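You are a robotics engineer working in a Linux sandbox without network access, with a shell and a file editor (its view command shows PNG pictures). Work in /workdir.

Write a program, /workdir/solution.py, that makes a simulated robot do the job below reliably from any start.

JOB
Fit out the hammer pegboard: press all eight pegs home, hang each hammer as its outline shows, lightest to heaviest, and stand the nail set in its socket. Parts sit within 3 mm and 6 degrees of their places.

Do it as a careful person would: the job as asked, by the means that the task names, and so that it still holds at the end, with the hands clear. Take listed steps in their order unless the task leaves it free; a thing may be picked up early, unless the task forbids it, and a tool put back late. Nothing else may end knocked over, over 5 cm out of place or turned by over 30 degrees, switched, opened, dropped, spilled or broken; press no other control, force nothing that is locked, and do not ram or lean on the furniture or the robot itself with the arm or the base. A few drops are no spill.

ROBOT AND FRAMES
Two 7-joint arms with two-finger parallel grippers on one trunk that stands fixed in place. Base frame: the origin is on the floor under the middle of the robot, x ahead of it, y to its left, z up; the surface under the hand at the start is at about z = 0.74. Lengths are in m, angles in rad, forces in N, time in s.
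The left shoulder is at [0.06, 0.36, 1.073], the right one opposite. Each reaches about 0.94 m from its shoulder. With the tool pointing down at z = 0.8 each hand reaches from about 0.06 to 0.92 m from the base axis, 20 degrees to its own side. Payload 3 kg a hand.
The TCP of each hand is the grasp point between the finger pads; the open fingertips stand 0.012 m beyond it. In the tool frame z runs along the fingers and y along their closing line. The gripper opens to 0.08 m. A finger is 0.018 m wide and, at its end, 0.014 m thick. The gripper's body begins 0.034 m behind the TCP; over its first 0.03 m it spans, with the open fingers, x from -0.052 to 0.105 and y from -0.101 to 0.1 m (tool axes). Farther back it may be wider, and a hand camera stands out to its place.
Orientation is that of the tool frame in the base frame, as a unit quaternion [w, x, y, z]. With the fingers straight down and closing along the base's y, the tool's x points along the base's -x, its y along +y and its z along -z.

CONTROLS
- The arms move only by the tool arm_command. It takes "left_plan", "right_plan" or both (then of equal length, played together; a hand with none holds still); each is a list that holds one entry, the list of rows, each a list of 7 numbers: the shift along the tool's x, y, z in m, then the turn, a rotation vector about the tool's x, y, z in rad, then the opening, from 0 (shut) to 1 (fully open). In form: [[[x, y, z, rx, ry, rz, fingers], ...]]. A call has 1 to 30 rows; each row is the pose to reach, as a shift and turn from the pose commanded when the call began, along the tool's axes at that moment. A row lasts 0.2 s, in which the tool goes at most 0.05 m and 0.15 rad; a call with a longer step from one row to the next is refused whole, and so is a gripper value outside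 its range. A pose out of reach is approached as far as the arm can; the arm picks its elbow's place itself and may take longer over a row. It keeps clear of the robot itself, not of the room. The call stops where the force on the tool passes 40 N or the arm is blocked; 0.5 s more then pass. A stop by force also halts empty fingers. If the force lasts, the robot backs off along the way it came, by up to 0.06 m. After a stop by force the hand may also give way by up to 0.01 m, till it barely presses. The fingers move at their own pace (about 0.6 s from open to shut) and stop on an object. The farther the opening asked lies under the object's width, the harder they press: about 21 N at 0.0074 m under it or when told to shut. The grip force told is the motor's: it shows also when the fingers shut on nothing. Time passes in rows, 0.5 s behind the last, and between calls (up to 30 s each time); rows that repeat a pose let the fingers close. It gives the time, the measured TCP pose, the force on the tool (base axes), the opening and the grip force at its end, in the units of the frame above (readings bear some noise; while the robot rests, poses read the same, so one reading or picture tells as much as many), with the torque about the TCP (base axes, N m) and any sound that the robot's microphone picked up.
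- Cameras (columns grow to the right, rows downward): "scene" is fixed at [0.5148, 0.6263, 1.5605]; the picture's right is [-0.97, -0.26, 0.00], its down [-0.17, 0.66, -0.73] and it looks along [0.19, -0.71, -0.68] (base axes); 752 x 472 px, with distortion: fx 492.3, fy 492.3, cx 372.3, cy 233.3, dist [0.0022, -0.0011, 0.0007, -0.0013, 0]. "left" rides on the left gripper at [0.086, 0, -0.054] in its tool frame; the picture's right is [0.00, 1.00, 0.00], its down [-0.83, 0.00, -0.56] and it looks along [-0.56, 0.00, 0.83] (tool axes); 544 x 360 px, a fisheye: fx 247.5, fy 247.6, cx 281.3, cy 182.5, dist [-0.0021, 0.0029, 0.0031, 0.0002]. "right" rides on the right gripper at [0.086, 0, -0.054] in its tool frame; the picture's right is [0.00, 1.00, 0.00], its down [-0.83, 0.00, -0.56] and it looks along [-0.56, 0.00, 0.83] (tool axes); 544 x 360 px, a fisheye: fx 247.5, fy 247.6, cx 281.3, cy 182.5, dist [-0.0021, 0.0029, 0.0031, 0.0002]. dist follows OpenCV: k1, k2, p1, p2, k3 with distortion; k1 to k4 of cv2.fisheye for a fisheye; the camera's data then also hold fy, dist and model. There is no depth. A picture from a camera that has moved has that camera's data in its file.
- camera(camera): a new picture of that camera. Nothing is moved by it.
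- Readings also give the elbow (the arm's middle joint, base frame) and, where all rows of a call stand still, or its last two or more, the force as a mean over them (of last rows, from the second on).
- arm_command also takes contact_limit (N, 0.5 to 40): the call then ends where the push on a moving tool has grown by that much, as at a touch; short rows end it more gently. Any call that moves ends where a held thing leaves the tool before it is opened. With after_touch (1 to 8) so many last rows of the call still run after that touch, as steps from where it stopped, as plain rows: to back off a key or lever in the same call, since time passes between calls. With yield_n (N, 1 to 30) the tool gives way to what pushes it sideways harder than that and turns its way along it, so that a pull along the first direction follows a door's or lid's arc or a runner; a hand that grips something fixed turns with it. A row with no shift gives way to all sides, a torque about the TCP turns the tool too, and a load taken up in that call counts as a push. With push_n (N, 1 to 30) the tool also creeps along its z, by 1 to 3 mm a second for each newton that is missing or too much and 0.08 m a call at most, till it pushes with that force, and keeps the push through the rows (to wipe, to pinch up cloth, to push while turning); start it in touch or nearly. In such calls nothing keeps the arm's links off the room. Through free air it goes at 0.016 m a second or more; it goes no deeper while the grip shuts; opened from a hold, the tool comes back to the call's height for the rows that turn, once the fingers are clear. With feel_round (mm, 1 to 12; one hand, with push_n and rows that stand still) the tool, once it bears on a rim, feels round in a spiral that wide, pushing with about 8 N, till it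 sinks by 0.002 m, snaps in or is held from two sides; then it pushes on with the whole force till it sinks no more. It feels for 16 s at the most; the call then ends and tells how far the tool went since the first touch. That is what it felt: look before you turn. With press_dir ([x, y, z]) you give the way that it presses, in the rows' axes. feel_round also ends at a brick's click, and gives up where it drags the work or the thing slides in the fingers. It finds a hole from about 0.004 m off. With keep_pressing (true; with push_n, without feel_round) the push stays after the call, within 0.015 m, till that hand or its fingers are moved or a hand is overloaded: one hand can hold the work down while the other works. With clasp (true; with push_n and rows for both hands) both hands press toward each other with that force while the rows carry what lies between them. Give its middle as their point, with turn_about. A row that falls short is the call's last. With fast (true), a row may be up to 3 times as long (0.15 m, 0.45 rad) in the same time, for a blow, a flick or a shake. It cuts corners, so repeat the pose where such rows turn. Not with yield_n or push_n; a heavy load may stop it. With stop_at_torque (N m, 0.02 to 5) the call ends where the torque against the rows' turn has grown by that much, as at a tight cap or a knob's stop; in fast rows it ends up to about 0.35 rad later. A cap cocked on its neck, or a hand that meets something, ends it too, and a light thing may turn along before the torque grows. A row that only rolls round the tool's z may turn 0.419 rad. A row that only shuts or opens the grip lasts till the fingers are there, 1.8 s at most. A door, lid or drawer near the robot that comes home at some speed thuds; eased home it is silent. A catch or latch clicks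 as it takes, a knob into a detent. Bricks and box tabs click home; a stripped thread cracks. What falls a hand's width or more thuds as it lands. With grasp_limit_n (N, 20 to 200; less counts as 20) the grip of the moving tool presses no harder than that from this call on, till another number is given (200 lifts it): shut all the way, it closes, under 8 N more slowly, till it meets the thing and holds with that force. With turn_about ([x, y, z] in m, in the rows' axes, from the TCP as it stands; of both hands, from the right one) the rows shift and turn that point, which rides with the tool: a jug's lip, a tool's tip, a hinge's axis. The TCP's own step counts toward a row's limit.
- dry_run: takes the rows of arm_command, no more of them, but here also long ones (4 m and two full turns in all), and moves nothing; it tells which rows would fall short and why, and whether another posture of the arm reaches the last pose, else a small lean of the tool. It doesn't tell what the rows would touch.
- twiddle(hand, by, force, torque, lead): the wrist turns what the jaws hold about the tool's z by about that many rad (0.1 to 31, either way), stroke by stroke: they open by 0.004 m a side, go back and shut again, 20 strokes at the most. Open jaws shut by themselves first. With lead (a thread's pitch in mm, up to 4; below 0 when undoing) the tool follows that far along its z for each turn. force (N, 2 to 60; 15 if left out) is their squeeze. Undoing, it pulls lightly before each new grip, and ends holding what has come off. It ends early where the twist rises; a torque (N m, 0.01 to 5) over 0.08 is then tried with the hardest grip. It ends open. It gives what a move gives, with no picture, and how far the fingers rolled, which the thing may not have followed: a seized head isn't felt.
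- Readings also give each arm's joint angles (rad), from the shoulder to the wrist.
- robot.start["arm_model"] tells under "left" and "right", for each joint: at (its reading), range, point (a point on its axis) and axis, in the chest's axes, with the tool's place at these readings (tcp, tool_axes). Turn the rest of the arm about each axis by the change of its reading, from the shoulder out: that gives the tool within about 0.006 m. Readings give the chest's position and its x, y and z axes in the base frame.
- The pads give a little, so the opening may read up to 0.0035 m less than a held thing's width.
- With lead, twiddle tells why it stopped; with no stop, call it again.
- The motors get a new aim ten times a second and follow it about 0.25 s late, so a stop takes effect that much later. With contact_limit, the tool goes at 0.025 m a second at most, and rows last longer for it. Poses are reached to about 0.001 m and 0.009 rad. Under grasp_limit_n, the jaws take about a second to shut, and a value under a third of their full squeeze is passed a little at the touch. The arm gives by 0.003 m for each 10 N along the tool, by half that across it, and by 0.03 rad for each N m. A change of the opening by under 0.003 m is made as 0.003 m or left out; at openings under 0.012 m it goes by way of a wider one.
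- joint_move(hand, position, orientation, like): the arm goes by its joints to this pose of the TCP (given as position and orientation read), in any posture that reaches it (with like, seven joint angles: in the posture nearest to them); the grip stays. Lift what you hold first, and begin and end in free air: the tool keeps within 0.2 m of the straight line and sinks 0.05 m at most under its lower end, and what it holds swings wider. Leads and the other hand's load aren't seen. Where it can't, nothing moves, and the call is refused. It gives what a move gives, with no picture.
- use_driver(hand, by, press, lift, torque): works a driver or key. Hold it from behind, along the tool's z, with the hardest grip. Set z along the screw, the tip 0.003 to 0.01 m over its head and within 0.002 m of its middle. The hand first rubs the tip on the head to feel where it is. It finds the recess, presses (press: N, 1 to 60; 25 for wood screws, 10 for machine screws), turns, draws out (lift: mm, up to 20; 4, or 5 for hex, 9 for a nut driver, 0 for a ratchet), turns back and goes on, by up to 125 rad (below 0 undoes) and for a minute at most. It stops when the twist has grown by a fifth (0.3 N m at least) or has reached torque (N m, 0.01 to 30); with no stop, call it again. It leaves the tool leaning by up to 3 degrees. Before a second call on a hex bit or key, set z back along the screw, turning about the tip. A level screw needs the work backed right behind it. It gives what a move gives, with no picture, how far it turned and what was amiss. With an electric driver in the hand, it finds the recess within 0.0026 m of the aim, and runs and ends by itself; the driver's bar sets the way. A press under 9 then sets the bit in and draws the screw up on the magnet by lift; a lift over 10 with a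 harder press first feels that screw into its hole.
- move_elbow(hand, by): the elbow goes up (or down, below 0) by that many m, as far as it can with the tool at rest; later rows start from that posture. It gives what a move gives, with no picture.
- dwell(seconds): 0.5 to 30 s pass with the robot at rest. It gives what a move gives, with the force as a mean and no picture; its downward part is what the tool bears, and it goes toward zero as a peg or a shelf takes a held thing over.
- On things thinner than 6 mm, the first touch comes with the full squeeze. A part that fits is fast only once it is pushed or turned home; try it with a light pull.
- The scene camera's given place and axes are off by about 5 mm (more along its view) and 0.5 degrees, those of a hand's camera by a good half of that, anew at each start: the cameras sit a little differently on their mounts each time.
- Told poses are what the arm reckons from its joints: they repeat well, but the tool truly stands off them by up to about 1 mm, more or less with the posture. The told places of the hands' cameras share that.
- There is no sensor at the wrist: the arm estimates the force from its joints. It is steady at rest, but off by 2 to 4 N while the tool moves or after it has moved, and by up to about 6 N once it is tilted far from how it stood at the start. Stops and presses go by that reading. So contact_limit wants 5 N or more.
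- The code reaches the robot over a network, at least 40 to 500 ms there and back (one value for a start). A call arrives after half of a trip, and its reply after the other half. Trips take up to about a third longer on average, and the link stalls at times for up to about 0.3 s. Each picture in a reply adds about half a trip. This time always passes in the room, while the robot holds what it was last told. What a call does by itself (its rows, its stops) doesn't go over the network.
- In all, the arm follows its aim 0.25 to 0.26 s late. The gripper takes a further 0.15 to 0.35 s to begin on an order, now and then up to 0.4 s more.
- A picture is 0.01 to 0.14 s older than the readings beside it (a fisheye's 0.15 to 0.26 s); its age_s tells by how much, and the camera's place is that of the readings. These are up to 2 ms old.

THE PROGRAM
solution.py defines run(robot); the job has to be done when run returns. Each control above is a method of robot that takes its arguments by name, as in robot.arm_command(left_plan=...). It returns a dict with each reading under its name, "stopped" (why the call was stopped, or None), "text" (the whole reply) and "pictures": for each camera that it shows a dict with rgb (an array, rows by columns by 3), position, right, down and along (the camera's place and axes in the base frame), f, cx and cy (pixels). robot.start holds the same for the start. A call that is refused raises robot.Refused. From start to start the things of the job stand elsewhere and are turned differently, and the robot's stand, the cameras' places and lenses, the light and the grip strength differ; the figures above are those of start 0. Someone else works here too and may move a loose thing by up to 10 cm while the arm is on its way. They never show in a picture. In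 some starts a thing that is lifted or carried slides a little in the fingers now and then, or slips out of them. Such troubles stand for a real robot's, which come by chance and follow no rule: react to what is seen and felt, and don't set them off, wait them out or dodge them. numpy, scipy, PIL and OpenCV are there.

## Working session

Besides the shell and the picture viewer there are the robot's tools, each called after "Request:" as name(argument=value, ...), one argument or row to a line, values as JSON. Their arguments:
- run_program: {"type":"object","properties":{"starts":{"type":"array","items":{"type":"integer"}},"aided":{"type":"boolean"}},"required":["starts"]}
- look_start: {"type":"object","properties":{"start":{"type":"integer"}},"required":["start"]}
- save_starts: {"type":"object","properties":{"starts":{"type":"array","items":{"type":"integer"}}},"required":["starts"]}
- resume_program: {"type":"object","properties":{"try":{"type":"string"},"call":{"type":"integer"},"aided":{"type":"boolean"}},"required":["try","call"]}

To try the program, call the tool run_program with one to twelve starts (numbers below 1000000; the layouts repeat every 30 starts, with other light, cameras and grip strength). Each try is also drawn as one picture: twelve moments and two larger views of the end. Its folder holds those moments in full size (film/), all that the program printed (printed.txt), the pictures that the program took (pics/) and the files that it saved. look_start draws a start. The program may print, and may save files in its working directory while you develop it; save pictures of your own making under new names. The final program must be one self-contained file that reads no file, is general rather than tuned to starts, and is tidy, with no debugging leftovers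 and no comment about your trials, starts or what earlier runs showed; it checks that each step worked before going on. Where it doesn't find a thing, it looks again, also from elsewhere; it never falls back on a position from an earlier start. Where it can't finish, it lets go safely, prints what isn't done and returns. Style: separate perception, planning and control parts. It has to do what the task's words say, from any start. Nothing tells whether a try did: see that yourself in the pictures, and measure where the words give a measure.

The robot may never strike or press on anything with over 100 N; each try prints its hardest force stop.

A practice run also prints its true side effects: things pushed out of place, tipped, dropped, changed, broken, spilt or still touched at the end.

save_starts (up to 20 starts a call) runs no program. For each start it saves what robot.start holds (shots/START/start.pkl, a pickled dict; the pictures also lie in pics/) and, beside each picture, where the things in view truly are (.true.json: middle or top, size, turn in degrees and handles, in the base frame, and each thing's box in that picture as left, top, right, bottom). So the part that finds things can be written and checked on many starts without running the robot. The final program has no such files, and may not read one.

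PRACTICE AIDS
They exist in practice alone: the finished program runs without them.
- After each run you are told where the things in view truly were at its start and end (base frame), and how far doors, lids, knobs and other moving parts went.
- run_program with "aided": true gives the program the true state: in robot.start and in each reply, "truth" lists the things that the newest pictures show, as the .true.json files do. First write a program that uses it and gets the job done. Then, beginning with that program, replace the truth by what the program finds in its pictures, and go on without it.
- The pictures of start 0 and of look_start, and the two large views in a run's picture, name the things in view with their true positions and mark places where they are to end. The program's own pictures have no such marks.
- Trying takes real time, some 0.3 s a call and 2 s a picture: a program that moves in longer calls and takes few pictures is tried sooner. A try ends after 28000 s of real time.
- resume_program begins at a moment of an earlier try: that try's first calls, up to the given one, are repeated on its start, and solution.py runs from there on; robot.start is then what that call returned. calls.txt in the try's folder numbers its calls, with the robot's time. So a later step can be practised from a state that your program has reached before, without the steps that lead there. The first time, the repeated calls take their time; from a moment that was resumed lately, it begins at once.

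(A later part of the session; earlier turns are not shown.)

View /workdir/view/a.png

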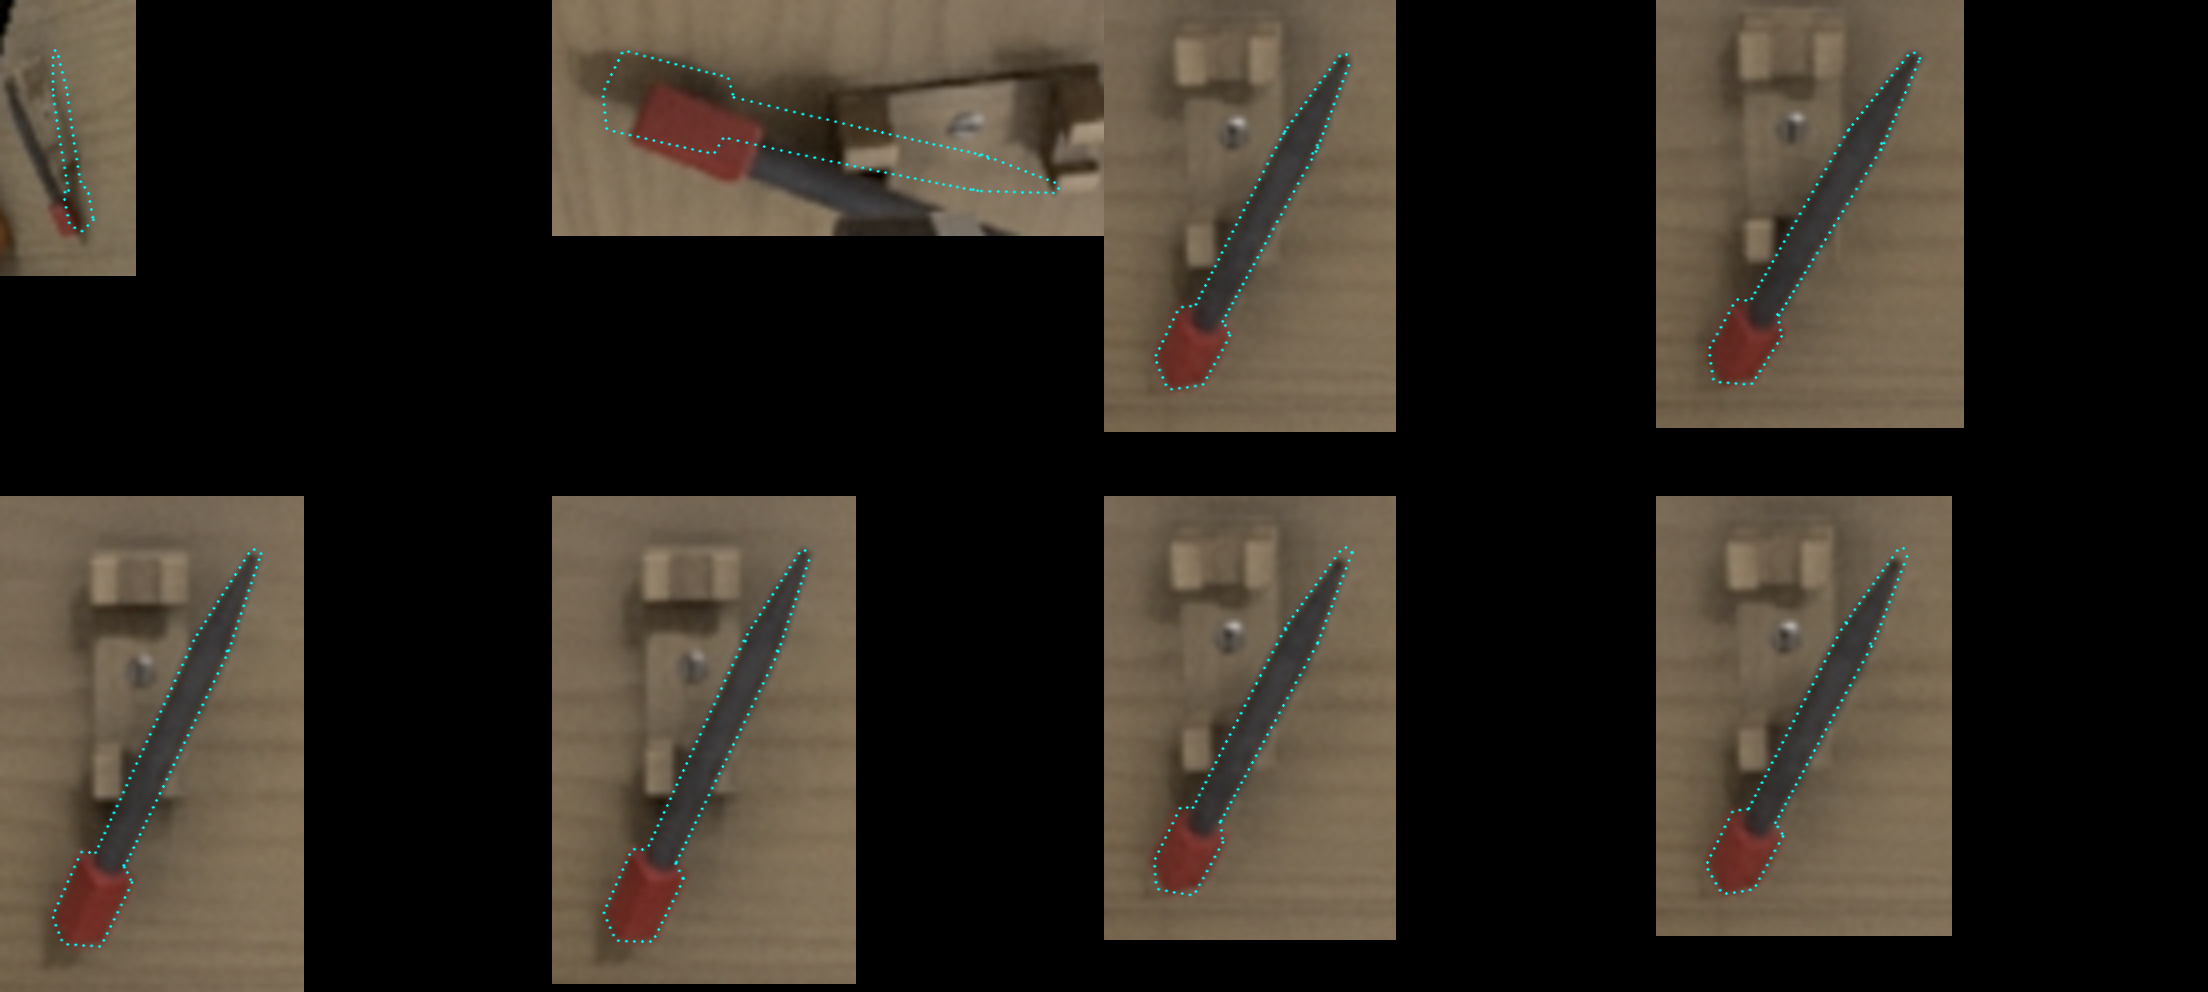

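```bash
cd /workdir; wc -l src/*.py; cat src/a_geometry.py src/b_models.py
```

```text
   78 src/a_geometry.py
  247 src/b_models.py
  411 src/c_perception.py
  283 src/d_planning.py
  280 src/e_passages.py
  154 src/f_control.py
  437 src/g_job.py
 1890 total
"""Fits out the hammer pegboard: presses the pegs home, hangs the hammers and stands the nail set.

The file has six parts: geometry, models, perception, planning, control and the job.
A pose is a 4 x 4 matrix. Tables of shapes are in mm, all else is in m, rad and N.
"""
from dataclasses import dataclass, replace
from heapq import merge
from itertools import cycle, product, repeat

import cv2
import numpy as np
from scipy.spatial.transform import Rotation

MM = 0.001


class Setback(Exception):
    """A step did not work; the job may look again and retry."""


class Slip(Setback):
    """A part has left the fingers."""


# ======================================================================================
# Geometry
# ======================================================================================

def shift(x=0.0, y=0.0, z=0.0):
    pose = np.eye(4)
    pose[:3, 3] = x, y, z
    return pose


def turn(x=0.0, y=0.0, z=0.0):
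    pose = np.eye(4)
    pose[:3, :3] = cv2.Rodrigues(np.array([x, y, z], float))[0]
    return pose


def step(six):
    """The pose made of a shift and a rotation vector."""
    return shift(*six[:3]) @ turn(*six[3:])


def step_between(start, end):
    """The shift and rotation vector that lead from one pose to another, in the axes of the first."""
    change = inv(start) @ end
    return np.r_[change[:3, 3], Rotation.from_matrix(change[:3, :3]).as_rotvec()]


def line(start, end, count):
    """Evenly spaced poses after start, up to end."""
    whole = step_between(start, end)
    return [start @ step(whole * (k + 1) / count) for k in range(count)]


def placed(pose, points):
    """Points given in a frame, in the axes that its pose (or each of many poses) is given in."""
    points = np.asarray(points, float)
    if pose.ndim == 2:
        return points @ pose[:3, :3].T + pose[:3, 3]
    return points @ pose[:, :3, :3].transpose(0, 2, 1) + pose[:, None, :3, 3]


def norm(vectors):
    return np.linalg.norm(vectors, axis=-1)


def distance(pose, other):
    return norm(pose[:3, 3] - other[:3, 3])


def is_upright(pose):
    return pose[2, 2] > 0.9


inv = np.linalg.inv


# ======================================================================================
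# Models
#
# The board's frame stands on the table under the board's face, in line with the middle
# of the peg rack: x into the board, y to the left, z up. A part's frame is at its top
# (head, knob or cap) with z pointing out of that top; a hanging hammer has the board's axes.
# ======================================================================================

class Shape:
    """A union of convex pieces, each spanning two neighbouring rings of a painted section."""

    def __init__(self, *sections):
        self.sections = sections
        self.pieces = [np.vstack(rings[k:k + 2]) for _, rings in sections for k in range(len(rings) - 1)]
        self.paints = [paint for paint, rings in sections for _ in range(len(rings) - 1)]
        self.points = np.vstack(self.pieces)


def oval(squareness):
    """A unit ring: a circle at squareness 2, more and more a square above that."""
    angle = np.linspace(0, 2 * np.pi, 16, endpoint=False)
    circle = np.c_[np.cos(angle), np.sin(angle)]
    return np.sign(circle) * np.abs(circle) ** (2 / squareness)


def rod(stations, flatten=1.0, squareness=2):
    """Rings along -z from (distance from the top, radius)."""
    ring = oval(squareness)
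    return np.array([np.c_[ring * [flatten * radius, radius], np.full(len(ring), -depth)]
                     for depth, radius in stations]) * MM


def bar(stations, squareness):
    """Rings along y from (y, top, bottom, half thickness)."""
    across, up = oval(squareness).T
    return np.array([np.c_[across * half, np.full(len(up), y), (up * (bottom - top) - top - bottom) / 2]
                     for y, top, bottom, half in stations]) * MM


def block(*stations):
    """Oblong rings along z from (z, x from, x to, y from, y to)."""
    return np.array([[(x0, y0, z), (x1, y0, z), (x1, y1, z), (x0, y1, z)] for z, x0, x1, y0, y1 in stations]) * MM


def skin(rings, spacing):
    """Points over the sides of a section, about a spacing apart."""
    patches = []
    for near, far in zip(rings, rings[1:]):
        for ring in np.linspace(near, far, 2 + int(norm(far - near).max() / spacing)):
            patches += [np.linspace(a, b, 1 + int(norm(b - a) / spacing), endpoint=False)
                        for a, b in zip(ring, np.roll(ring, 1, axis=0))]
    points = np.vstack(patches)
    return points[np.unique(np.round(points / (spacing / 2)), axis=0, return_index=True)[1]]


@dataclass(eq=False)
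class Kind:
    """What is known of a part before it is seen."""
    name: str
    shape: Shape
    badge: str            # the paint that gives it away
    length: float
    width: float          # where it is gripped
    rest_height: float    # of its axis, lying on a top
    balance: float        # distance of the centre of mass from the top
    home: np.ndarray = None    # in the board's frame

    def __post_init__(self):
        self.skin = np.vstack([skin(rings, 6 * MM) for _, rings in self.shape.sections])

    def span(self, grasp):
        """How far apart the pads are when they hold it, from the sides or end to end."""
        return self.length if abs(grasp[2, 1]) > 0.9 else self.width


def hammer_kind(name, colour, y, balance, head, handle):
    shape = Shape(*[("steel", rings) for rings in head], ("ash", handle[:4]), (colour, handle[3:]))
    half, _, _ = shape.points.max(0)
    return Kind(name, shape, colour, -handle[-1, 0, 2], 2 * handle[2, :, 1].max(), half, balance * MM,
                shift(-COLLAR - half - 2 * MM, y * MM, 290 * MM))


COLLAR = 3 * MM
HAMMERS = [
    hammer_kind("4 oz tack hammer", "yellow", 199.3, 59, [
        bar([(42.6, 6.2, 11.8, 2.8), (41.2, 4.4, 13.3, 4), (24.3, 2, 16.8, 6.1), (10.3, 0.5, 18.4, 9),
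             (-2.1, 0, 18.2, 9.1), (-13.6, 0.1, 17.6, 8.6), (-34.3, 1.8, 15.5, 6.6), (-35, 3.3, 14.3, 5.7)], 4.1)],
        rod([(15, 8.7), (45, 7.8), (73, 7.1), (112.2, 8.9), (175, 9.2), (222, 10.2), (225, 8.8)], 0.8, 2.6)),
    hammer_kind("8 oz curved claw hammer", "green", 86.3, 72, [
        bar([(48.2, 4.9, 21.1, 8.9), (46.6, 0.9, 24, 11.6), (36, 0.7, 23.8, 11.6), (31.1, 3.4, 20.1, 8.5),
             (25.1, 4.1, 18.5, 7.6), (10, 3.5, 20.6, 9.4)], 2),
        rod([(0, 9.5), (1.8, 12.6), (35.9, 13.7), (36.5, 12.1)], 0.73, 3.8),
        bar([(-3.4, -0.2, 20, 9.5), (-9.3, 0.5, 20.3, 9.2), (-18, 3.5, 20.4, 9.8), (-25.4, 8, 23.8, 10.5),
             (-33.2, 15.5, 30.7, 10.6), (-41, 28.4, 40.1, 10.7), (-47.3, 45.6, 49.1, 10.8)], 5.8)],
        rod([(35, 11.3), (57, 10.3), (79, 9.4), (125, 11.6), (200, 12.2), (245.7, 13.9), (250, 12.5)], 0.74, 2.9)),
    hammer_kind("12 oz straight claw hammer", "black", -53.7, 63, [
        bar([(60.3, 4.6, 24, 10.1), (58.8, 1.1, 27.4, 13.2), (36.7, 0.7, 27.4, 13.2), (31.4, 4, 25, 10.3),
             (24.6, 6.1, 23.7, 9), (11.1, 2.2, 26.6, 11.9)], 2.1),
        rod([(0.2, 10.9), (0.6, 12.7), (37.7, 15.3), (38.2, 13.3)], 0.7, 4.5),
        bar([(-3.5, 0, 17.8, 10.8), (-13.7, 0.6, 18.3, 10.2), (-26.5, 4.1, 17.6, 11.1), (-38.7, 8.6, 19.4, 11),
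             (-51.7, 15.9, 22.9, 11.1), (-63.2, 24.7, 26.1, 11)], 5.9)],
        rod([(36, 11.9), (60, 10.5), (85, 9.7), (128.6, 12), (208, 12.7), (253.8, 14.3), (258, 12.9)], 0.77, 2.8)),
    hammer_kind("16 oz cross peen hammer", "white", -177.6, 53, [
        bar([(33, 6.7, 28.8, 11.6), (30.9, 3.3, 32.7, 14), (22.9, 1.3, 34, 14.9), (3.2, 0, 34, 16.1),
             (-15.2, 0.3, 34.3, 16), (-25.6, 5.9, 33.8, 14.7), (-34, 12.9, 31.8, 13.7), (-37, 16.6, 28.6, 11.7)], 3.4)],
        rod([(30, 11.5), (52, 10.4), (74, 9.3), (120.8, 11.7), (192, 12.4), (236.1, 13.9), (240, 11.9)], 0.78, 2.6)),
]
PEG = Kind("peg", Shape(("walnut", rod([(0, 6), (3, 8.9), (10.6, 8.9)])), ("walnut", rod([(9, 4.8), (56, 4.8)])),
                        ("walnut", rod([(55, 8.9), (58, 8.9)])), ("walnut", rod([(57, 5.7), (71, 5.7), (72, 4.8)]))),
           "walnut", 72 * MM, 10 * MM, 9 * MM, 32 * MM)
SEATED_PEG = Shape(*PEG.shape.sections[:3])
PEG_STANDS_OUT = 58 * MM
NAIL_SET = Kind("nail set", Shape(("red", rod([(0, 5.4), (20.5, 5.4)], squareness=12)),
                                  ("steel", rod([(20, 3.85), (81.5, 3.85), (104, 1.1)]))),
                "red", 104 * MM, 11 * MM, 5 * MM, 40 * MM, shift(-30 * MM, -243.4 * MM, 189 * MM))

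SHOWN_AT_HOME = {PEG: SEATED_PEG, NAIL_SET: Shape(NAIL_SET.shape.sections[0], ("steel", rod([(20, 3.85), (53, 3.85)])))}

# Each paint as the logarithm of its colour over the table's: brightness, red-green, yellow-blue.
TINTS = {"yellow": (0.04, 0.04, 0.86), "green": (-0.27, -0.57, -0.26), "black": (-0.62, -0.12, -0.3),
         "white": (0.58, -0.12, -0.26), "ash": (0.09, 0.08, 0.19), "steel": (-0.5, -0.05, -0.19),
         "red": (-0.31, 0.67, 0.25), "walnut": (-0.55, 0.16, 0.08)}

HOLES = np.array([(0, 220.9, 267.9), (0, 178.8, 268), (0, 110.6, 266.2), (0, 63.6, 261.8), (0, -28.6, 260.9),
                  (0, -77.7, 267.3), (0, -154.1, 251.6), (0, -200.2, 251.5)]) * MM
PEG_HOMES = [shift(*hole) @ turn(y=-np.pi / 2) @ shift(z=PEG_STANDS_OUT) for hole in HOLES]
RACK_PLACES = [shift((-248 + 42 * row) * MM, side * MM, 78 * MM) for side in (24, -24) for row in range(4)]
SPINS = np.array([turn(z=angle) for angle in np.radians(np.arange(0, 360, 45))])
LEANS_IN_RACK = [np.eye(4), *shift(z=-60 * MM) @ SPINS @ turn(x=0.25) @ shift(z=63 * MM)]
LEANS_IN_HOLE = shift(z=-PEG_STANDS_OUT) @ SPINS @ turn(x=0.06) @ inv(SPINS) @ shift(z=PEG_STANDS_OUT)
SOCKET = block((77.6, -44.8, 0, -261, -227.5), (135, -44.8, 0, -261, -227.5))
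SOCKET_TOP = SOCKET[..., 2].max()

# What shows on the board's face: the painted outlines, the holes and the socket.
BOARD = Shape(*[("outline", placed(kind.home, rings) * [0, 1, 1])
                for kind in HAMMERS for _, rings in kind.shape.sections],
              *[("hole", hole + rod([(0, 5.9)] * 2)[..., ::-1]) for hole in HOLES], ("socket", SOCKET))
OUTLINES_MIDDLE = (0, 0, 0.2)

TABLE_HEIGHT = 0.74
FURNITURE = {
    "table": block((-60, -355, 22, -1100, 395), (0, -355, 22, -1100, 395)),
    "socket": SOCKET,
    "rack": block((0, -266, -104, -40, 40), (20, -266, -104, -40, 40)),
    "rack's tie": block((0, -104, 0, -40, 40), (12, -104, 0, -40, 40)),
    "rack's foot": block((0, -266, -104, -55, 55), (4, -266, -104, -55, 55)),
    "wall": block((-700, 20, 200, -1500, 1500), (1200, 20, 200, -1500, 1500)),
    "board": block((0, 0, 22, -277, 265), (345, 0, 22, -277, 265)),
    "cradle": block((0, -214, -157, -381, -358), (18, -214, -157, -381, -358)),
    "other work": block((0, -310, 0, -1100, -470), (35, -310, 0, -1100, -470)),
    "other tools": block((0, -330, 0, -1100, -640), (150, -330, 0, -1100, -640)),
    "poster": block((0, -80, 22, -1100, -495), (330, -80, 22, -1100, -495)),
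}
# The heights at which things lie on the furniture.
TOPS = {"table": 0.0, "rack": 20 * MM, "rack's tie": 12 * MM, "rack's foot": 4 * MM, "cradle": 11 * MM}
ROBOT_STAND = block((0, -400, 200, -550, 550), (750, -400, 200, -550, 550))
ARM_BASE = block((-340, -90, 90, -90, 90), (90, -90, 90, -90, 90))

# The dark finger pads of the open hand as its camera sees them, in the tool's frame.
PAD_RIM = np.array([(8, 49.9, 10.7), (8, 38.6, 10.5), (-1, 38, 9.4), (-6, 39.1, 8.1), (-10, 40.6, -4.2),
                    (-10, 49.3, -4.1), (8, 49.6, -4.6)]) * MM
PADS = Shape(*[("pad", [PAD_RIM * [1, side, 1]] * 2) for side in (1, -1)])

CAMERA_PLACE, CAMERA_ALONG = np.array([(0.086, 0, -0.054), (-0.56, 0, 0.83)])
FULL_OPENING = 0.08
PALM_DEPTH = 34 * MM
FINGER = block((12, -9, 9, 0, 13), (-5, -9, 9, 0, 15), (-22, -10.5, 10.5, 0, 26), (-34, -10.5, 10.5, 0, 26))
HAND_BODY = [block((-34, 0, 0, -80, 80), (-34, -21, 21, -101, 101), (-60, -26, 26, -103, 103),
                   (-100, -32, 32, -95, 95), (-135, -42, 42, -90, 90)),
             block((-47, -52, -22, -32, 32), (-85, -52, -22, -32, 32)),
             block((-47, 88, 100, -18, 18), (-68, 72, 114, -18, 18), (-90, 30, 100, -18, 18))]
PALM_EDGE = Shape(*[("hand", block((-34, -21, 21, y, y + 26), (-50, -24, 24, y, y + 26)))
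                    for y in range(-104, 104, 26)])


def fingers(points, opening):
    """Points of one finger, for both fingers at an opening."""
    return [(points + [0, opening / 2, 0]) * [1, side, 1] for side in (1, -1)]


FINGER_SKIN = skin(FINGER, 6 * MM)
BODY_SKIN = np.vstack([skin(rings, 11 * MM) for rings in HAND_BODY])


def hand_points(opening):
    return np.vstack([BODY_SKIN] + fingers(FINGER_SKIN, opening))


@dataclass(eq=False)
class Part:
    kind: Kind
    pose: np.ndarray = None    # in the base frame; None while it is held or lost
    home: np.ndarray = None    # in the board's frame, once it has been put there
    done: bool = False         # seen to sit there as it should
    placings: int = 0          # how often it has been put there

    @property
    def shape(self):
        """As much of it as shows."""
        return self.kind.shape if self.home is None else SHOWN_AT_HOME.get(self.kind, self.kind.shape)

    def touches(self, other):
        """Whether there is no room for a finger between the two."""
        spots, others = (placed(part.pose, part.kind.skin[::4]) for part in (self, other))
        return norm(spots[:, None] - others).min() < 0.02

    def lose(self):
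        self.pose, self.home, self.done = None, None, False


LYING = turn(y=np.pi / 2)


def top_under(points):
    """The heights of what things lie on at these points of the board's frame."""
    heights = np.zeros(np.shape(points)[:-1])
    for name, height in TOPS.items():
        corners = FURNITURE[name][0, :, :2]
        over = (points[..., :2] > corners.min(0)) & (points[..., :2] < corners.max(0))
        heights = np.maximum(heights, height * over.all(-1))
    return heights


def laid_down(board, kind, pose):
    """The pose of a part that lies at rest with the place and heading of this one; a hammer's handle slopes."""
    bearing = shift(z=-0.015 if kind in HAMMERS else -kind.balance)
    local = inv(board) @ pose @ bearing
    level = shift(*local[:2, 3], top_under(local[:3, 3]) + kind.rest_height) @ turn(z=np.arctan2(*local[1::-1, 2]))
    handle = placed(inv(bearing), kind.skin[kind.skin[:, 2] < -0.05])
    spots = placed(level @ LYING, handle)
    slope = ((spots[:, 2] - top_under(spots)) / -handle[:, 2]).min() if kind in HAMMERS else 0
    return board @ level @ LYING @ turn(y=-max(slope, -0.15)) @ inv(bearing)


@dataclass
class Scene:
    board: np.ndarray
    parts: list

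    def standing(self, without=()):
        return [part for part in self.parts if part.pose is not None and part not in without]

    def free_rack_places(self):
        places = [self.board @ place for place in RACK_PLACES]
        return [place for place in places if all(distance(place, part.pose) > 0.021 for part in self.standing())]
```

```bash
cd /workdir; cat src/c_perception.py
```

```text
# ======================================================================================
# Perception
# ======================================================================================

# From red, green and blue to brightness, red against green, and yellow against blue.
OPPONENT = np.array([[1 / 3, 1 / 3, 1 / 3], [1.5, -1.5, 0], [0.6, 0.6, -1.2]], np.float32)


def told_camera_pose(picture):
    pose = shift(*picture["position"])
    axes = np.array([picture["right"], picture["down"], picture["along"]]).T
    pose[:3, :3] = Rotation.from_matrix(axes).as_matrix()
    return pose


def sample(image, pixels):
    grid = np.asarray(pixels, np.float32).reshape(-1, pixels.shape[-2], 2)
    values = cv2.remap(image, grid, None, cv2.INTER_LINEAR)
    return values.reshape(pixels.shape[:-1] + image.shape[2:])


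class View:
    """A picture with its lens, its pose, and a mask of where nothing known is in the way."""

    def __init__(self, picture, pose):
        self.pose = pose
        self.rgb = np.asarray(picture["rgb"], np.float32)
        self.colour = cv2.GaussianBlur(self.rgb, (0, 0), 0.6) @ OPPONENT.T
        self.focus = np.array([picture["f"], picture.get("fy", picture["f"])])
        self.centre = np.array([picture["cx"], picture["cy"]])
        self.dist = np.r_[picture.get("dist", []), np.zeros(5)]
        self.fisheye = picture.get("model") == "fisheye"
        rows, columns = np.indices(self.rgb.shape[:2])
        self.free = np.zeros(rows.shape, np.uint8)
        self.fingers = self.free.copy()
        self.free[2:-2, 2:-2] = 1
        if self.fisheye:
            self.free[np.hypot(columns - self.centre[0], rows - self.centre[1]) > 1.06 * self.focus[0]] = 0

    def lens(self, points):
        """Pixels of points given in the camera's axes."""
        flat, depth, k = points[..., :2], points[..., 2:], self.dist
        if self.fisheye:
            radius = norm(flat)[..., None] + 1e-12
            angle = np.minimum(np.arctan2(radius, depth), 1.6)
            a2 = angle ** 2
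            bent = flat / radius * angle * (1 + a2 * (k[0] + a2 * (k[1] + a2 * (k[2] + a2 * k[3]))))
        else:
            flat = np.clip(flat / np.maximum(depth, 1e-6), -2, 2)
            r2 = (flat ** 2).sum(-1, keepdims=True)
            skew = np.array([k[3], k[2]])
            bent = flat * (1 + r2 * (k[0] + r2 * (k[1] + r2 * k[4])) + 2 * (flat @ skew)[..., None]) + r2 * skew
        return bent * self.focus + self.centre

    def pixels(self, points):
        return self.lens(placed(inv(self.pose), points))

    def cover(self, shape, pose, margin=0):
        """A mask of the pixels that a shape covers."""
        mask = np.zeros_like(self.free)
        for piece in shape.pieces:
            hull = cv2.convexHull(np.int32(self.pixels(placed(pose, piece)) * 16))
            cv2.fillConvexPoly(mask, hull, 1, shift=4)
        return cv2.dilate(mask, np.ones((2 * margin + 1,) * 2, np.uint8))

    def screened(self, parts):
        """A mask of what the hand, the thing in it and these parts hide."""
        mask = self.fingers.copy()
        for part in parts:
            mask |= self.cover(part.shape, part.pose, 3)
        return mask

    def range_to(self, shape, pose):
        return norm(placed(pose, shape.points.mean(0)) - self.pose[:3, 3])


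def silhouette(view, shape, pose):
    """Points along a shape's outline in a view: in its own frame, as pixels, their outward normals, their paints."""
    to_camera = inv(view.pose) @ pose
    fine = np.zeros(np.multiply(view.free.shape, 2), np.uint8)
    starts, ends, paints = [], [], []
    for piece, paint in zip(shape.pieces, shape.paints):
        pixels = view.lens(placed(to_camera, piece))
        hull = cv2.convexHull(np.float32(pixels), returnPoints=False)[:, 0]
        cv2.fillConvexPoly(fine, np.int32(pixels[hull] * 32), 1, shift=4)
        starts.append(piece[hull])
        ends.append(piece[np.roll(hull, -1)])
        paints += [paint] * len(hull)
    starts, ends = np.vstack(starts), np.vstack(ends)
    spans = view.lens(placed(to_camera, ends)) - view.lens(placed(to_camera, starts))
    lengths = norm(spans) + 1e-9
    total = np.cumsum(lengths)
    marks = np.arange(1e-3, total[-1], max(2.0, total[-1] / 4000))
    edge = np.searchsorted(total, marks)
    points = ends[edge] + (starts - ends)[edge] * ((total[edge] - marks) / lengths[edge])[:, None]
    pixels = view.lens(placed(to_camera, points))
    normals = spans[edge][:, ::-1] * [1, -1] / lengths[edge, None]
    keep = sample(fine, 2 * (pixels + 1.2 * normals)) == 0
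    return points[keep], pixels[keep], normals[keep], np.array(paints)[edge[keep]]


class Trace:
    """The edges that a view shows near the outline of a shape."""

    def __init__(self, view, shape, covered, pose, reach):
        self.view = view
        points, pixels, normals, paints = silhouette(view, shape, pose)
        free = np.uint8(view.free > covered)
        self.outline_size = len(points)
        self.points, self.normals, self.paints = points[:0], normals[:0], paints[:0]
        self.found, self.strength = pixels[:0], np.zeros(0)
        seen = (sample(free, pixels + 2 * normals) & sample(free, pixels - 2 * normals)) > 0
        if seen.any():
            self.points, self.normals, self.paints = points[seen], normals[seen], paints[seen]
            self._seek(pixels[seen], reach, free)

    def _seek(self, pixels, reach, free):
        """Along each normal, takes the sharp change of colour that has the shape's own paint on its inner side."""
        offsets = np.arange(-reach - 2.5, reach + 2.51, 0.5)
        probes = pixels[:, None] + offsets[:, None] * self.normals[:, None]
        aside = (self.normals[:, ::-1] * [1, -1])[:, None]
        profile = np.mean([sample(self.view.colour, probes + k * aside) for k in (-1, 0, 1)], axis=0)
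        level = profile[..., 0].mean(1)[:, None] + 15
        change = norm(profile[:, 4:] - profile[:, :-4]) / level
        own = sample(self.view.colour, pixels - 2.5 * self.normals)
        for paint in set(self.paints):
            own[self.paints == paint] = np.median(own[self.paints == paint], axis=0)
        unlike = norm((profile - own[:, None]) * [0.5, 1, 1]) / level
        inner, outer = unlike[:, :-10], unlike[:, 10:]
        before, middle, after = change[:, 2:-4], change[:, 3:-3], change[:, 4:-2]
        offsets = offsets[5:-5]
        merit = (np.sqrt(middle) * (middle >= before) * (middle >= after) * sample(free, probes[:, 5:-5])
                 * (outer + 0.05) / (outer + inner + 0.1) * np.exp(-(offsets / reach) ** 2))
        at = np.arange(len(pixels)), merit.argmax(1)
        between = 0.25 * (after - before)[at] / np.maximum((2 * middle - before - after)[at], 1e-6)
        self.found = pixels + (offsets[at[1]] + np.clip(between, -0.25, 0.25))[:, None] * self.normals
        self.strength = np.clip(middle[at] / 0.12, 0, 1) ** 2 * (merit[at] > 0)

    def misfit(self, pose):
        return ((self.view.pixels(placed(pose, self.points)) - self.found) * self.normals).sum(1)


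SEEN, SURE = 0.5, 0.72    # the support with which a fit is believed, and with which no better one is sought


@dataclass
class Fit:
    pose: np.ndarray
    support: float    # share of the visible outline that lies on an edge
    visible: float    # share of the outline that could be seen
    weakest: float = 0.0    # the support of the edges that face the way with the least of it


UNSEEN = Fit(None, 0.0, 0.0)


def fit_shape(sights, guess, slack, reach, pivot=np.eye(4)):
    """Moves a rigid thing onto its edges; a sight is a view, a shape of the thing, and a mask of what hides that.

    slack tells how far the guess may be off, as a shift and turn in the frame pivot (given in the thing's own).
    """
    slack = np.array(slack, float)
    loose = np.flatnonzero(slack)
    amounts = np.zeros(len(loose))

    def pose_at(values):
        six = np.zeros(6)
        six[loose] = values * slack[loose]
        return guess @ pivot @ step(six) @ inv(pivot)

    def misfits(values):
        return np.concatenate([trace.misfit(pose_at(values)) for trace in traces])

    for span in np.round(np.r_[np.geomspace(reach, 2.5, 2 + int(reach) // 3), 2.5] * 2) / 2:
        traces = [Trace(*sight, pose_at(amounts), span) for sight in sights]
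        if sum(len(trace.points) for trace in traces) < 12:
            return Fit(guess, 0.0, 0.0)
        strength = np.concatenate([trace.strength for trace in traces])
        errors = misfits(amounts)
        slopes = np.array([misfits(amounts + 0.01 * unit) - errors for unit in np.eye(len(loose))]).T / 0.01
        change = np.zeros(len(loose))
        for tolerance in np.geomspace(span, 0.28 * span, 6):
            weights = strength / (1 + ((errors + slopes @ change) / tolerance) ** 2) ** 2 / tolerance ** 2
            weighted = slopes.T * weights
            change = -np.linalg.solve(weighted @ slopes + np.eye(len(loose)), weighted @ errors + amounts)
        amounts += change
    on_edge, ways = strength * (np.abs(misfits(amounts)) < 1.2), np.linspace(0, np.pi, 12, endpoint=False)
    facing = np.abs(np.vstack([trace.normals for trace in traces]) @ [np.cos(ways), np.sin(ways)]) + 1e-9
    return Fit(pose_at(amounts), on_edge.mean(), len(strength) / sum(trace.outline_size for trace in traces),
               (on_edge @ facing / facing.sum(0)).min())


def hand_view(picture, tool, mount, opening):
    """A hand camera's view; its mask leaves out the palm, and its fingers are noted apart."""
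    view = View(picture, tool @ mount)
    view.free &= 1 - view.cover(PALM_EDGE, tool, 3)
    view.fingers = view.cover(Shape(*[("hand", rings) for rings in fingers(FINGER, opening)]), tool, 2)
    return view


def calibrate_mount(picture, told_mount):
    """Where a hand's camera sits on its tool, from the pads of the open hand if they show."""
    fit = fit_shape([(View(picture, np.eye(4)), PADS, 0)], inv(told_mount), [3 * MM] * 3 + [0.004] * 3, 20, told_mount)
    return inv(fit.pose) if fit.support > 0.6 else told_mount


def search_board(views):
    """A rough pose of the board: where the red of the pictures best fills its painted handles."""
    on = np.array([placed(kind.home, (0, 0, -depth)) * [0, 1, 1] for kind in HAMMERS
                   for depth in np.linspace(0.01, kind.length - 0.01, 7)])
    heads, handles = on[::7], np.delete(on, np.s_[::7], axis=0)
    points = np.vstack([on, handles + [0, 0.03, 0], handles - [0, 0.03, 0], heads + [0, 0, 0.025]])
    weights = np.where(np.arange(len(points)) < len(on), 1.0, -len(on) / (len(points) - len(on)))
    reds = [cv2.GaussianBlur(np.clip(2.5 * np.log((view.rgb[..., 0] + 5) / (view.rgb[..., 1] + 5)) - 0.8, 0, 1)
                             * (view.free > view.fingers), (0, 0), 1.5) for view in views]

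    def best(xs, ys, yaws):
        poses = np.array([shift(x, y, TABLE_HEIGHT) @ turn(z=yaw) for x in xs for y in ys for yaw in yaws])
        spots = placed(poses, points)
        return poses[np.argmax(sum(sample(red, view.pixels(spots)) @ weights for view, red in zip(views, reds)))]

    rough = best(np.arange(0.7, 1.1, 0.012), np.arange(-0.4, 0.4, 0.01), [-0.15, 0, 0.15])
    near = np.linspace(-0.02, 0.02, 9)
    return best(rough[0, 3] + near, rough[1, 3] + near, np.linspace(-0.2, 0.2, 11))


def fit_board(views, scene, slack, reach):
    """Fits the board's face together with the pegs that are seated in it."""
    pegs = [part for part in scene.standing() if part.kind is PEG and part.done]
    others = scene.standing(pegs)
    sights = [(view, BOARD, view.screened(pegs + others)) for view in views]
    if pegs:
        row = Shape(*[(paint, placed(peg.home, rings)) for peg in pegs for paint, rings in SEATED_PEG.sections])
        sights += [(view, row, view.screened(others)) for view in views]
    return fit_shape(sights, scene.board, [slack] * 3 + [0.004, 0.004, slack * 2], reach, shift(*OUTLINES_MIDDLE))


TINT_AXES = np.array([[1 / 3, 1 / 3, 1 / 3], [1, -1, 0], [0.5, 0.5, -1]], np.float32)
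TINT_SCALE = np.array([0.35, 0.08, 0.15], np.float32)


def tints(view, board):
    """The view's colours measured against the table's own, or None if it shows too little of the table."""
    logs = np.log(cv2.GaussianBlur(view.rgb, (0, 0), 0.8) + 5) @ TINT_AXES.T
    pixels = view.pixels(placed(board, np.mgrid[-0.34:-0.02:0.01, -0.45:0.38:0.01, 0:1].reshape(3, -1).T))[None]
    seen = sample(np.uint8(view.free > view.fingers), pixels)[0] > 0
    return logs - np.median(sample(logs, pixels)[0][seen], axis=0) if seen.sum() > 200 else None


def likeness(tint, paint):
    wanted = np.float32(TINTS[paint]) / TINT_SCALE
    return np.clip(1.15 - 1.3 * norm(tint / TINT_SCALE - wanted) / norm(wanted), 0, 1).astype(np.float32)


def search_lying(view, board, kind, top, covered):
    """Rough poses of a part that lies on this top: where its paints show and their surround doesn't."""
    tint, height = tints(view, board), TOPS[top]
    if tint is None:
        return []
    cell, corner = 3 * MM, np.array([-0.42, -0.64])
    grid = np.mgrid[0:148, 0:350].transpose(1, 2, 0) * cell + corner
    pixels = view.pixels(placed(board, np.dstack([grid, np.full(grid.shape[:2], height + kind.rest_height)])))
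    free = sample(np.uint8(view.free > covered), pixels)
    maps = {paint: sample(likeness(tint, paint), pixels) * free for paint in set(kind.shape.paints)}

    probes = []
    for paint, rings in kind.shape.sections:
        middles = np.vstack([np.linspace(a, b, 1 + int(norm(b - a) / 0.012), endpoint=False)
                             for a, b in zip(rings.mean(1), rings.mean(1)[1:])])
        if abs(middles[:, 1]).max() > 0.01:
            middles = middles[abs(middles[:, 1]) < 0.03]
        probes.append((paint, middles, 1.0 if paint == kind.badge else 0.4))
    badge = np.vstack([middles for paint, middles, _ in probes if paint == kind.badge])
    anchor = badge.mean(0)
    ends = np.array([badge[0] + [0, 0, 0.01], badge[-1] - [0, 0, 0.02]]).repeat(len(badge) // 3 + 1, axis=0)
    aside = [0, kind.width / 2 + 0.011, 0]
    probes = [probe for probe in probes if probe[0] != kind.badge] + [
        (kind.badge, badge, 1.0), (kind.badge, np.vstack([badge + aside, badge - aside, ends]), -1.0)]

    edges = FURNITURE[top][0, :, :2]
    over = ((grid > edges.min(0) - kind.length / 3) & (grid < edges.max(0) + kind.length / 3)).all(2)
    cells = np.argwhere((maps[kind.badge] > 0.35) & over)
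    cells = cells[np.argsort(-maps[kind.badge][tuple(cells.T)])][::1 + len(cells) // 700]
    if not len(cells):
        return []
    headings = np.array([turn(z=angle) @ LYING @ shift(*-anchor) for angle in np.radians(np.arange(0, 360, 3))])
    scores = sum(weight * sample(maps[paint], (cells[:, None, None] + placed(headings, points)[..., :2] / cell)
                                 .reshape(len(cells), -1, 2)[..., ::-1]).reshape(len(cells), len(headings), -1).mean(2)
                 for paint, points, weight in probes)
    poses = []
    while len(poses) < 3 and scores.max() > 0.3:
        at, heading = np.unravel_index(scores.argmax(), scores.shape)
        poses.append(board @ shift(*(cells[at] * cell + corner), height + kind.rest_height) @ headings[heading])
        scores[np.ix_(norm(cells - cells[at]) * cell < kind.length / 3,
                      headings[:, :3, 2] @ headings[heading, :3, 2] > 0)] = 0
    return poses


def best_fit(sights, guesses, slack, reach, pivot=np.eye(4)):
    """The fit from the first guess that leaves no doubt, else the best; a later guess has to do clearly better."""
    best = Fit(guesses[0], 0.0, 0.0)
    for guess in guesses:
        fit = fit_shape(sights, guess, slack, reach, pivot)
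        if fit.visible > 0.15 and fit.support > best.support + 0.04:
            best = fit
        if best.support > SURE:
            break
    return best


def sights_of(views, scene, part, pose):
    """A part in the views, hidden by the hand and by the parts that are nearer."""
    return [(view, part.shape, view.screened([
        other for other in scene.standing([part])
        if view.range_to(other.shape, other.pose) < view.range_to(part.shape, pose)])) for view in views]


NUDGES = np.array([shift(0, across * MM, along * MM) @ turn(x=angle) for along in range(-36, 37, 3)
                   for across in range(-16, 17, 2) for angle in np.radians(np.arange(-9, 9.1, 1.5))])


def nudged(view, shape, covered, rough):
    """The pose near a rough one of a lying part at which the most of its outline runs along edges."""
    points, _, normals, _ = silhouette(view, shape, rough)
    every = slice(None, None, 1 + len(points) // 70)
    middle = shift(z=shape.points[:, 2].min() / 2)
    poses = rough @ middle @ NUDGES @ inv(middle)
    pixels, width = view.pixels(placed(poses, points[every])), max(1.5, 0.5 / view.range_to(shape, rough))
    blurred, free = cv2.GaussianBlur(view.colour, (0, 0), width / 2), np.uint8(view.free > covered)
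    inner, outer = (sample(blurred, pixels + side * width * normals[every]) for side in (-1, 1))
    change = norm(outer - inner) / ((outer + inner)[..., 0] / 2 + 15)
    return poses[np.argmax(((np.sqrt(np.minimum(change, 0.5)) - 0.3) * sample(free, pixels)).sum(1))]


NEAR = 0.3    # the range within which a view tells how a part lies


def fit_resting(views, scene, part, guess, may_be_propped=True):
    """Fits a part that stands or lies on a top: flat on it if that will do, else propped up in any way.

    Any roll about its long axis is left out of the pose, since the hand takes it level.
    """
    sights, middle = sights_of(views, scene, part, guess), shift(z=-part.kind.length / 2)
    span = min(view.range_to(part.shape, guess) for view in views)
    reach = np.clip(2.2 / span, 4, 12)
    if is_upright(guess):
        leaning = guess[2, 2] < 0.998
        return fit_shape(sights, guess, np.r_[0.005, 0.005, leaning * np.array([0.004, 0.1, 0.1, 0])], reach, middle)
    flat = fit_shape(sights, laid_down(scene.board, part.kind, guess), [0, 0.01, 0.01, 0.06, 0, 0], reach, middle)
    if flat.support > SURE or flat.visible < 0.5 or span > NEAR or not may_be_propped:
        return flat
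    slack = [0.008, 0.01, 0.01, 0.06, 0.08, 0.1 * (part.kind in HAMMERS)]
    propped = best_fit(sights, [flat.pose, guess], slack, reach, middle)
    sunken = placed(inv(scene.board) @ propped.pose, part.kind.skin)[:, 2].min() < -8 * MM
    if sunken or propped.support < max(flat.support + 0.15, SURE):
        return flat
    return replace(propped, pose=propped.pose @ turn(z=np.arctan(propped.pose[2, 1] / propped.pose[2, 0])))


def search_resting(views, scene, part):
    """The best fit of a part that may be anywhere on the bench."""
    others, guesses = scene.standing([part]), []
    for view, top in product(views, ["table", "rack", "cradle" if part.kind is NAIL_SET else "rack's tie"]):
        covered = view.screened(other for other in others if other.kind is part.kind or other.home is not None)
        for rough in search_lying(view, scene.board, part.kind, top, covered):
            guesses += [rough, nudged(*sights_of([view], scene, part, rough)[0], rough)]
    if part.kind is PEG:    # it looks much the same from either end, and it may have dropped back into the rack
        guesses += [guess @ shift(z=-PEG.length) @ turn(x=np.pi) for guess in guesses]
        guesses += [place @ lean for place in scene.free_rack_places() for lean in LEANS_IN_RACK]
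    fits = [fit_resting(views, scene, part, guess, may_be_propped=False) for guess in guesses]
    best = max([fit for fit in fits if fit.visible > 0.4], key=lambda fit: fit.support + fit.weakest, default=UNSEEN)
    if 0 < best.support <= SURE:
        best = fit_resting(views, scene, part, best.pose)
    if part.kind is PEG and not (best.weakest > 0.68 and views[0].range_to(PEG.shape, best.pose) < 0.42):
        return UNSEEN    # shadows and rails have the long edges of a peg, but not its ends
    return best


def fit_held(view, tool, kind, grasp):
    """Fits a part between the pads, where it can have slid and pivoted."""
    slips = sorted(product((0, 5, -5, 10, -10, 17, -17, 25, -25), (0, 0.12, -0.12, 0.3, -0.3, 0.5, -0.5)),
                   key=lambda slip: abs(slip[0]) + 40 * abs(slip[1]))
    guesses = [tool @ turn(y=pivot) @ inv(grasp) @ shift(z=slide * MM) for slide, pivot in slips]
    covered = 0 if abs(grasp[2, 2]) > 0.9 else view.fingers
    slack = [0.0015 if kind is PEG else 0.004, 0.0005, 0.004, 0.012, 0.12, 0.15 * (kind in HAMMERS)]
    return best_fit([(view, kind.shape, covered)], guesses, slack, 10, shift(*grasp[:3, 3]))


def fit_placed(view, scene, part, pose):
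    """Fits a part that should be at home with this pose; a hammer may turn out to hang back to front."""
    if part.kind is PEG:
        guesses = [pose @ shift(z=out * MM) for out in (0, 4, 8)] + list(pose @ LEANS_IN_HOLE)
        slack = [0.0005, 0.0005, 0.004, 0.01, 0.01, 0]
    elif part.kind is NAIL_SET:
        guesses, slack = [pose @ shift(z=out * MM) for out in (0, 6)], [0.001, 0.001, 0.004, 0.02, 0.02, 0.05]
    else:
        guesses, slack = [pose @ shift(x=-out * MM) for out in (0, 8, 18)], [0.004, 0.004, 0.004, 0.05, 0.02, 0.2]
    sights = sights_of([view], scene, part, pose)
    fit = best_fit(sights, guesses, slack, 8)
    turned = best_fit(sights, guesses @ turn(z=np.pi), slack, 8) if part.kind in HAMMERS else UNSEEN
    return turned if turned.support > max(fit.support + 0.07, SURE) else fit


def misplacement(kind, home, pose):
    """How far a part is off its home, where 1 is what the job allows. A hammer has some play along its pegs."""
    spots = np.outer([0, -kind.length / 2], [0, 0, 1])
    shifts = (placed(inv(home) @ pose, spots) - spots) * [0.4 if kind in HAMMERS else 1, 1, 1]
    turns = step_between(home, pose)[3:] * [1, 1, 0.7 * (kind in HAMMERS)]
    return max(norm(shifts).max() / (3 * MM), norm(turns) / np.radians(6))
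```

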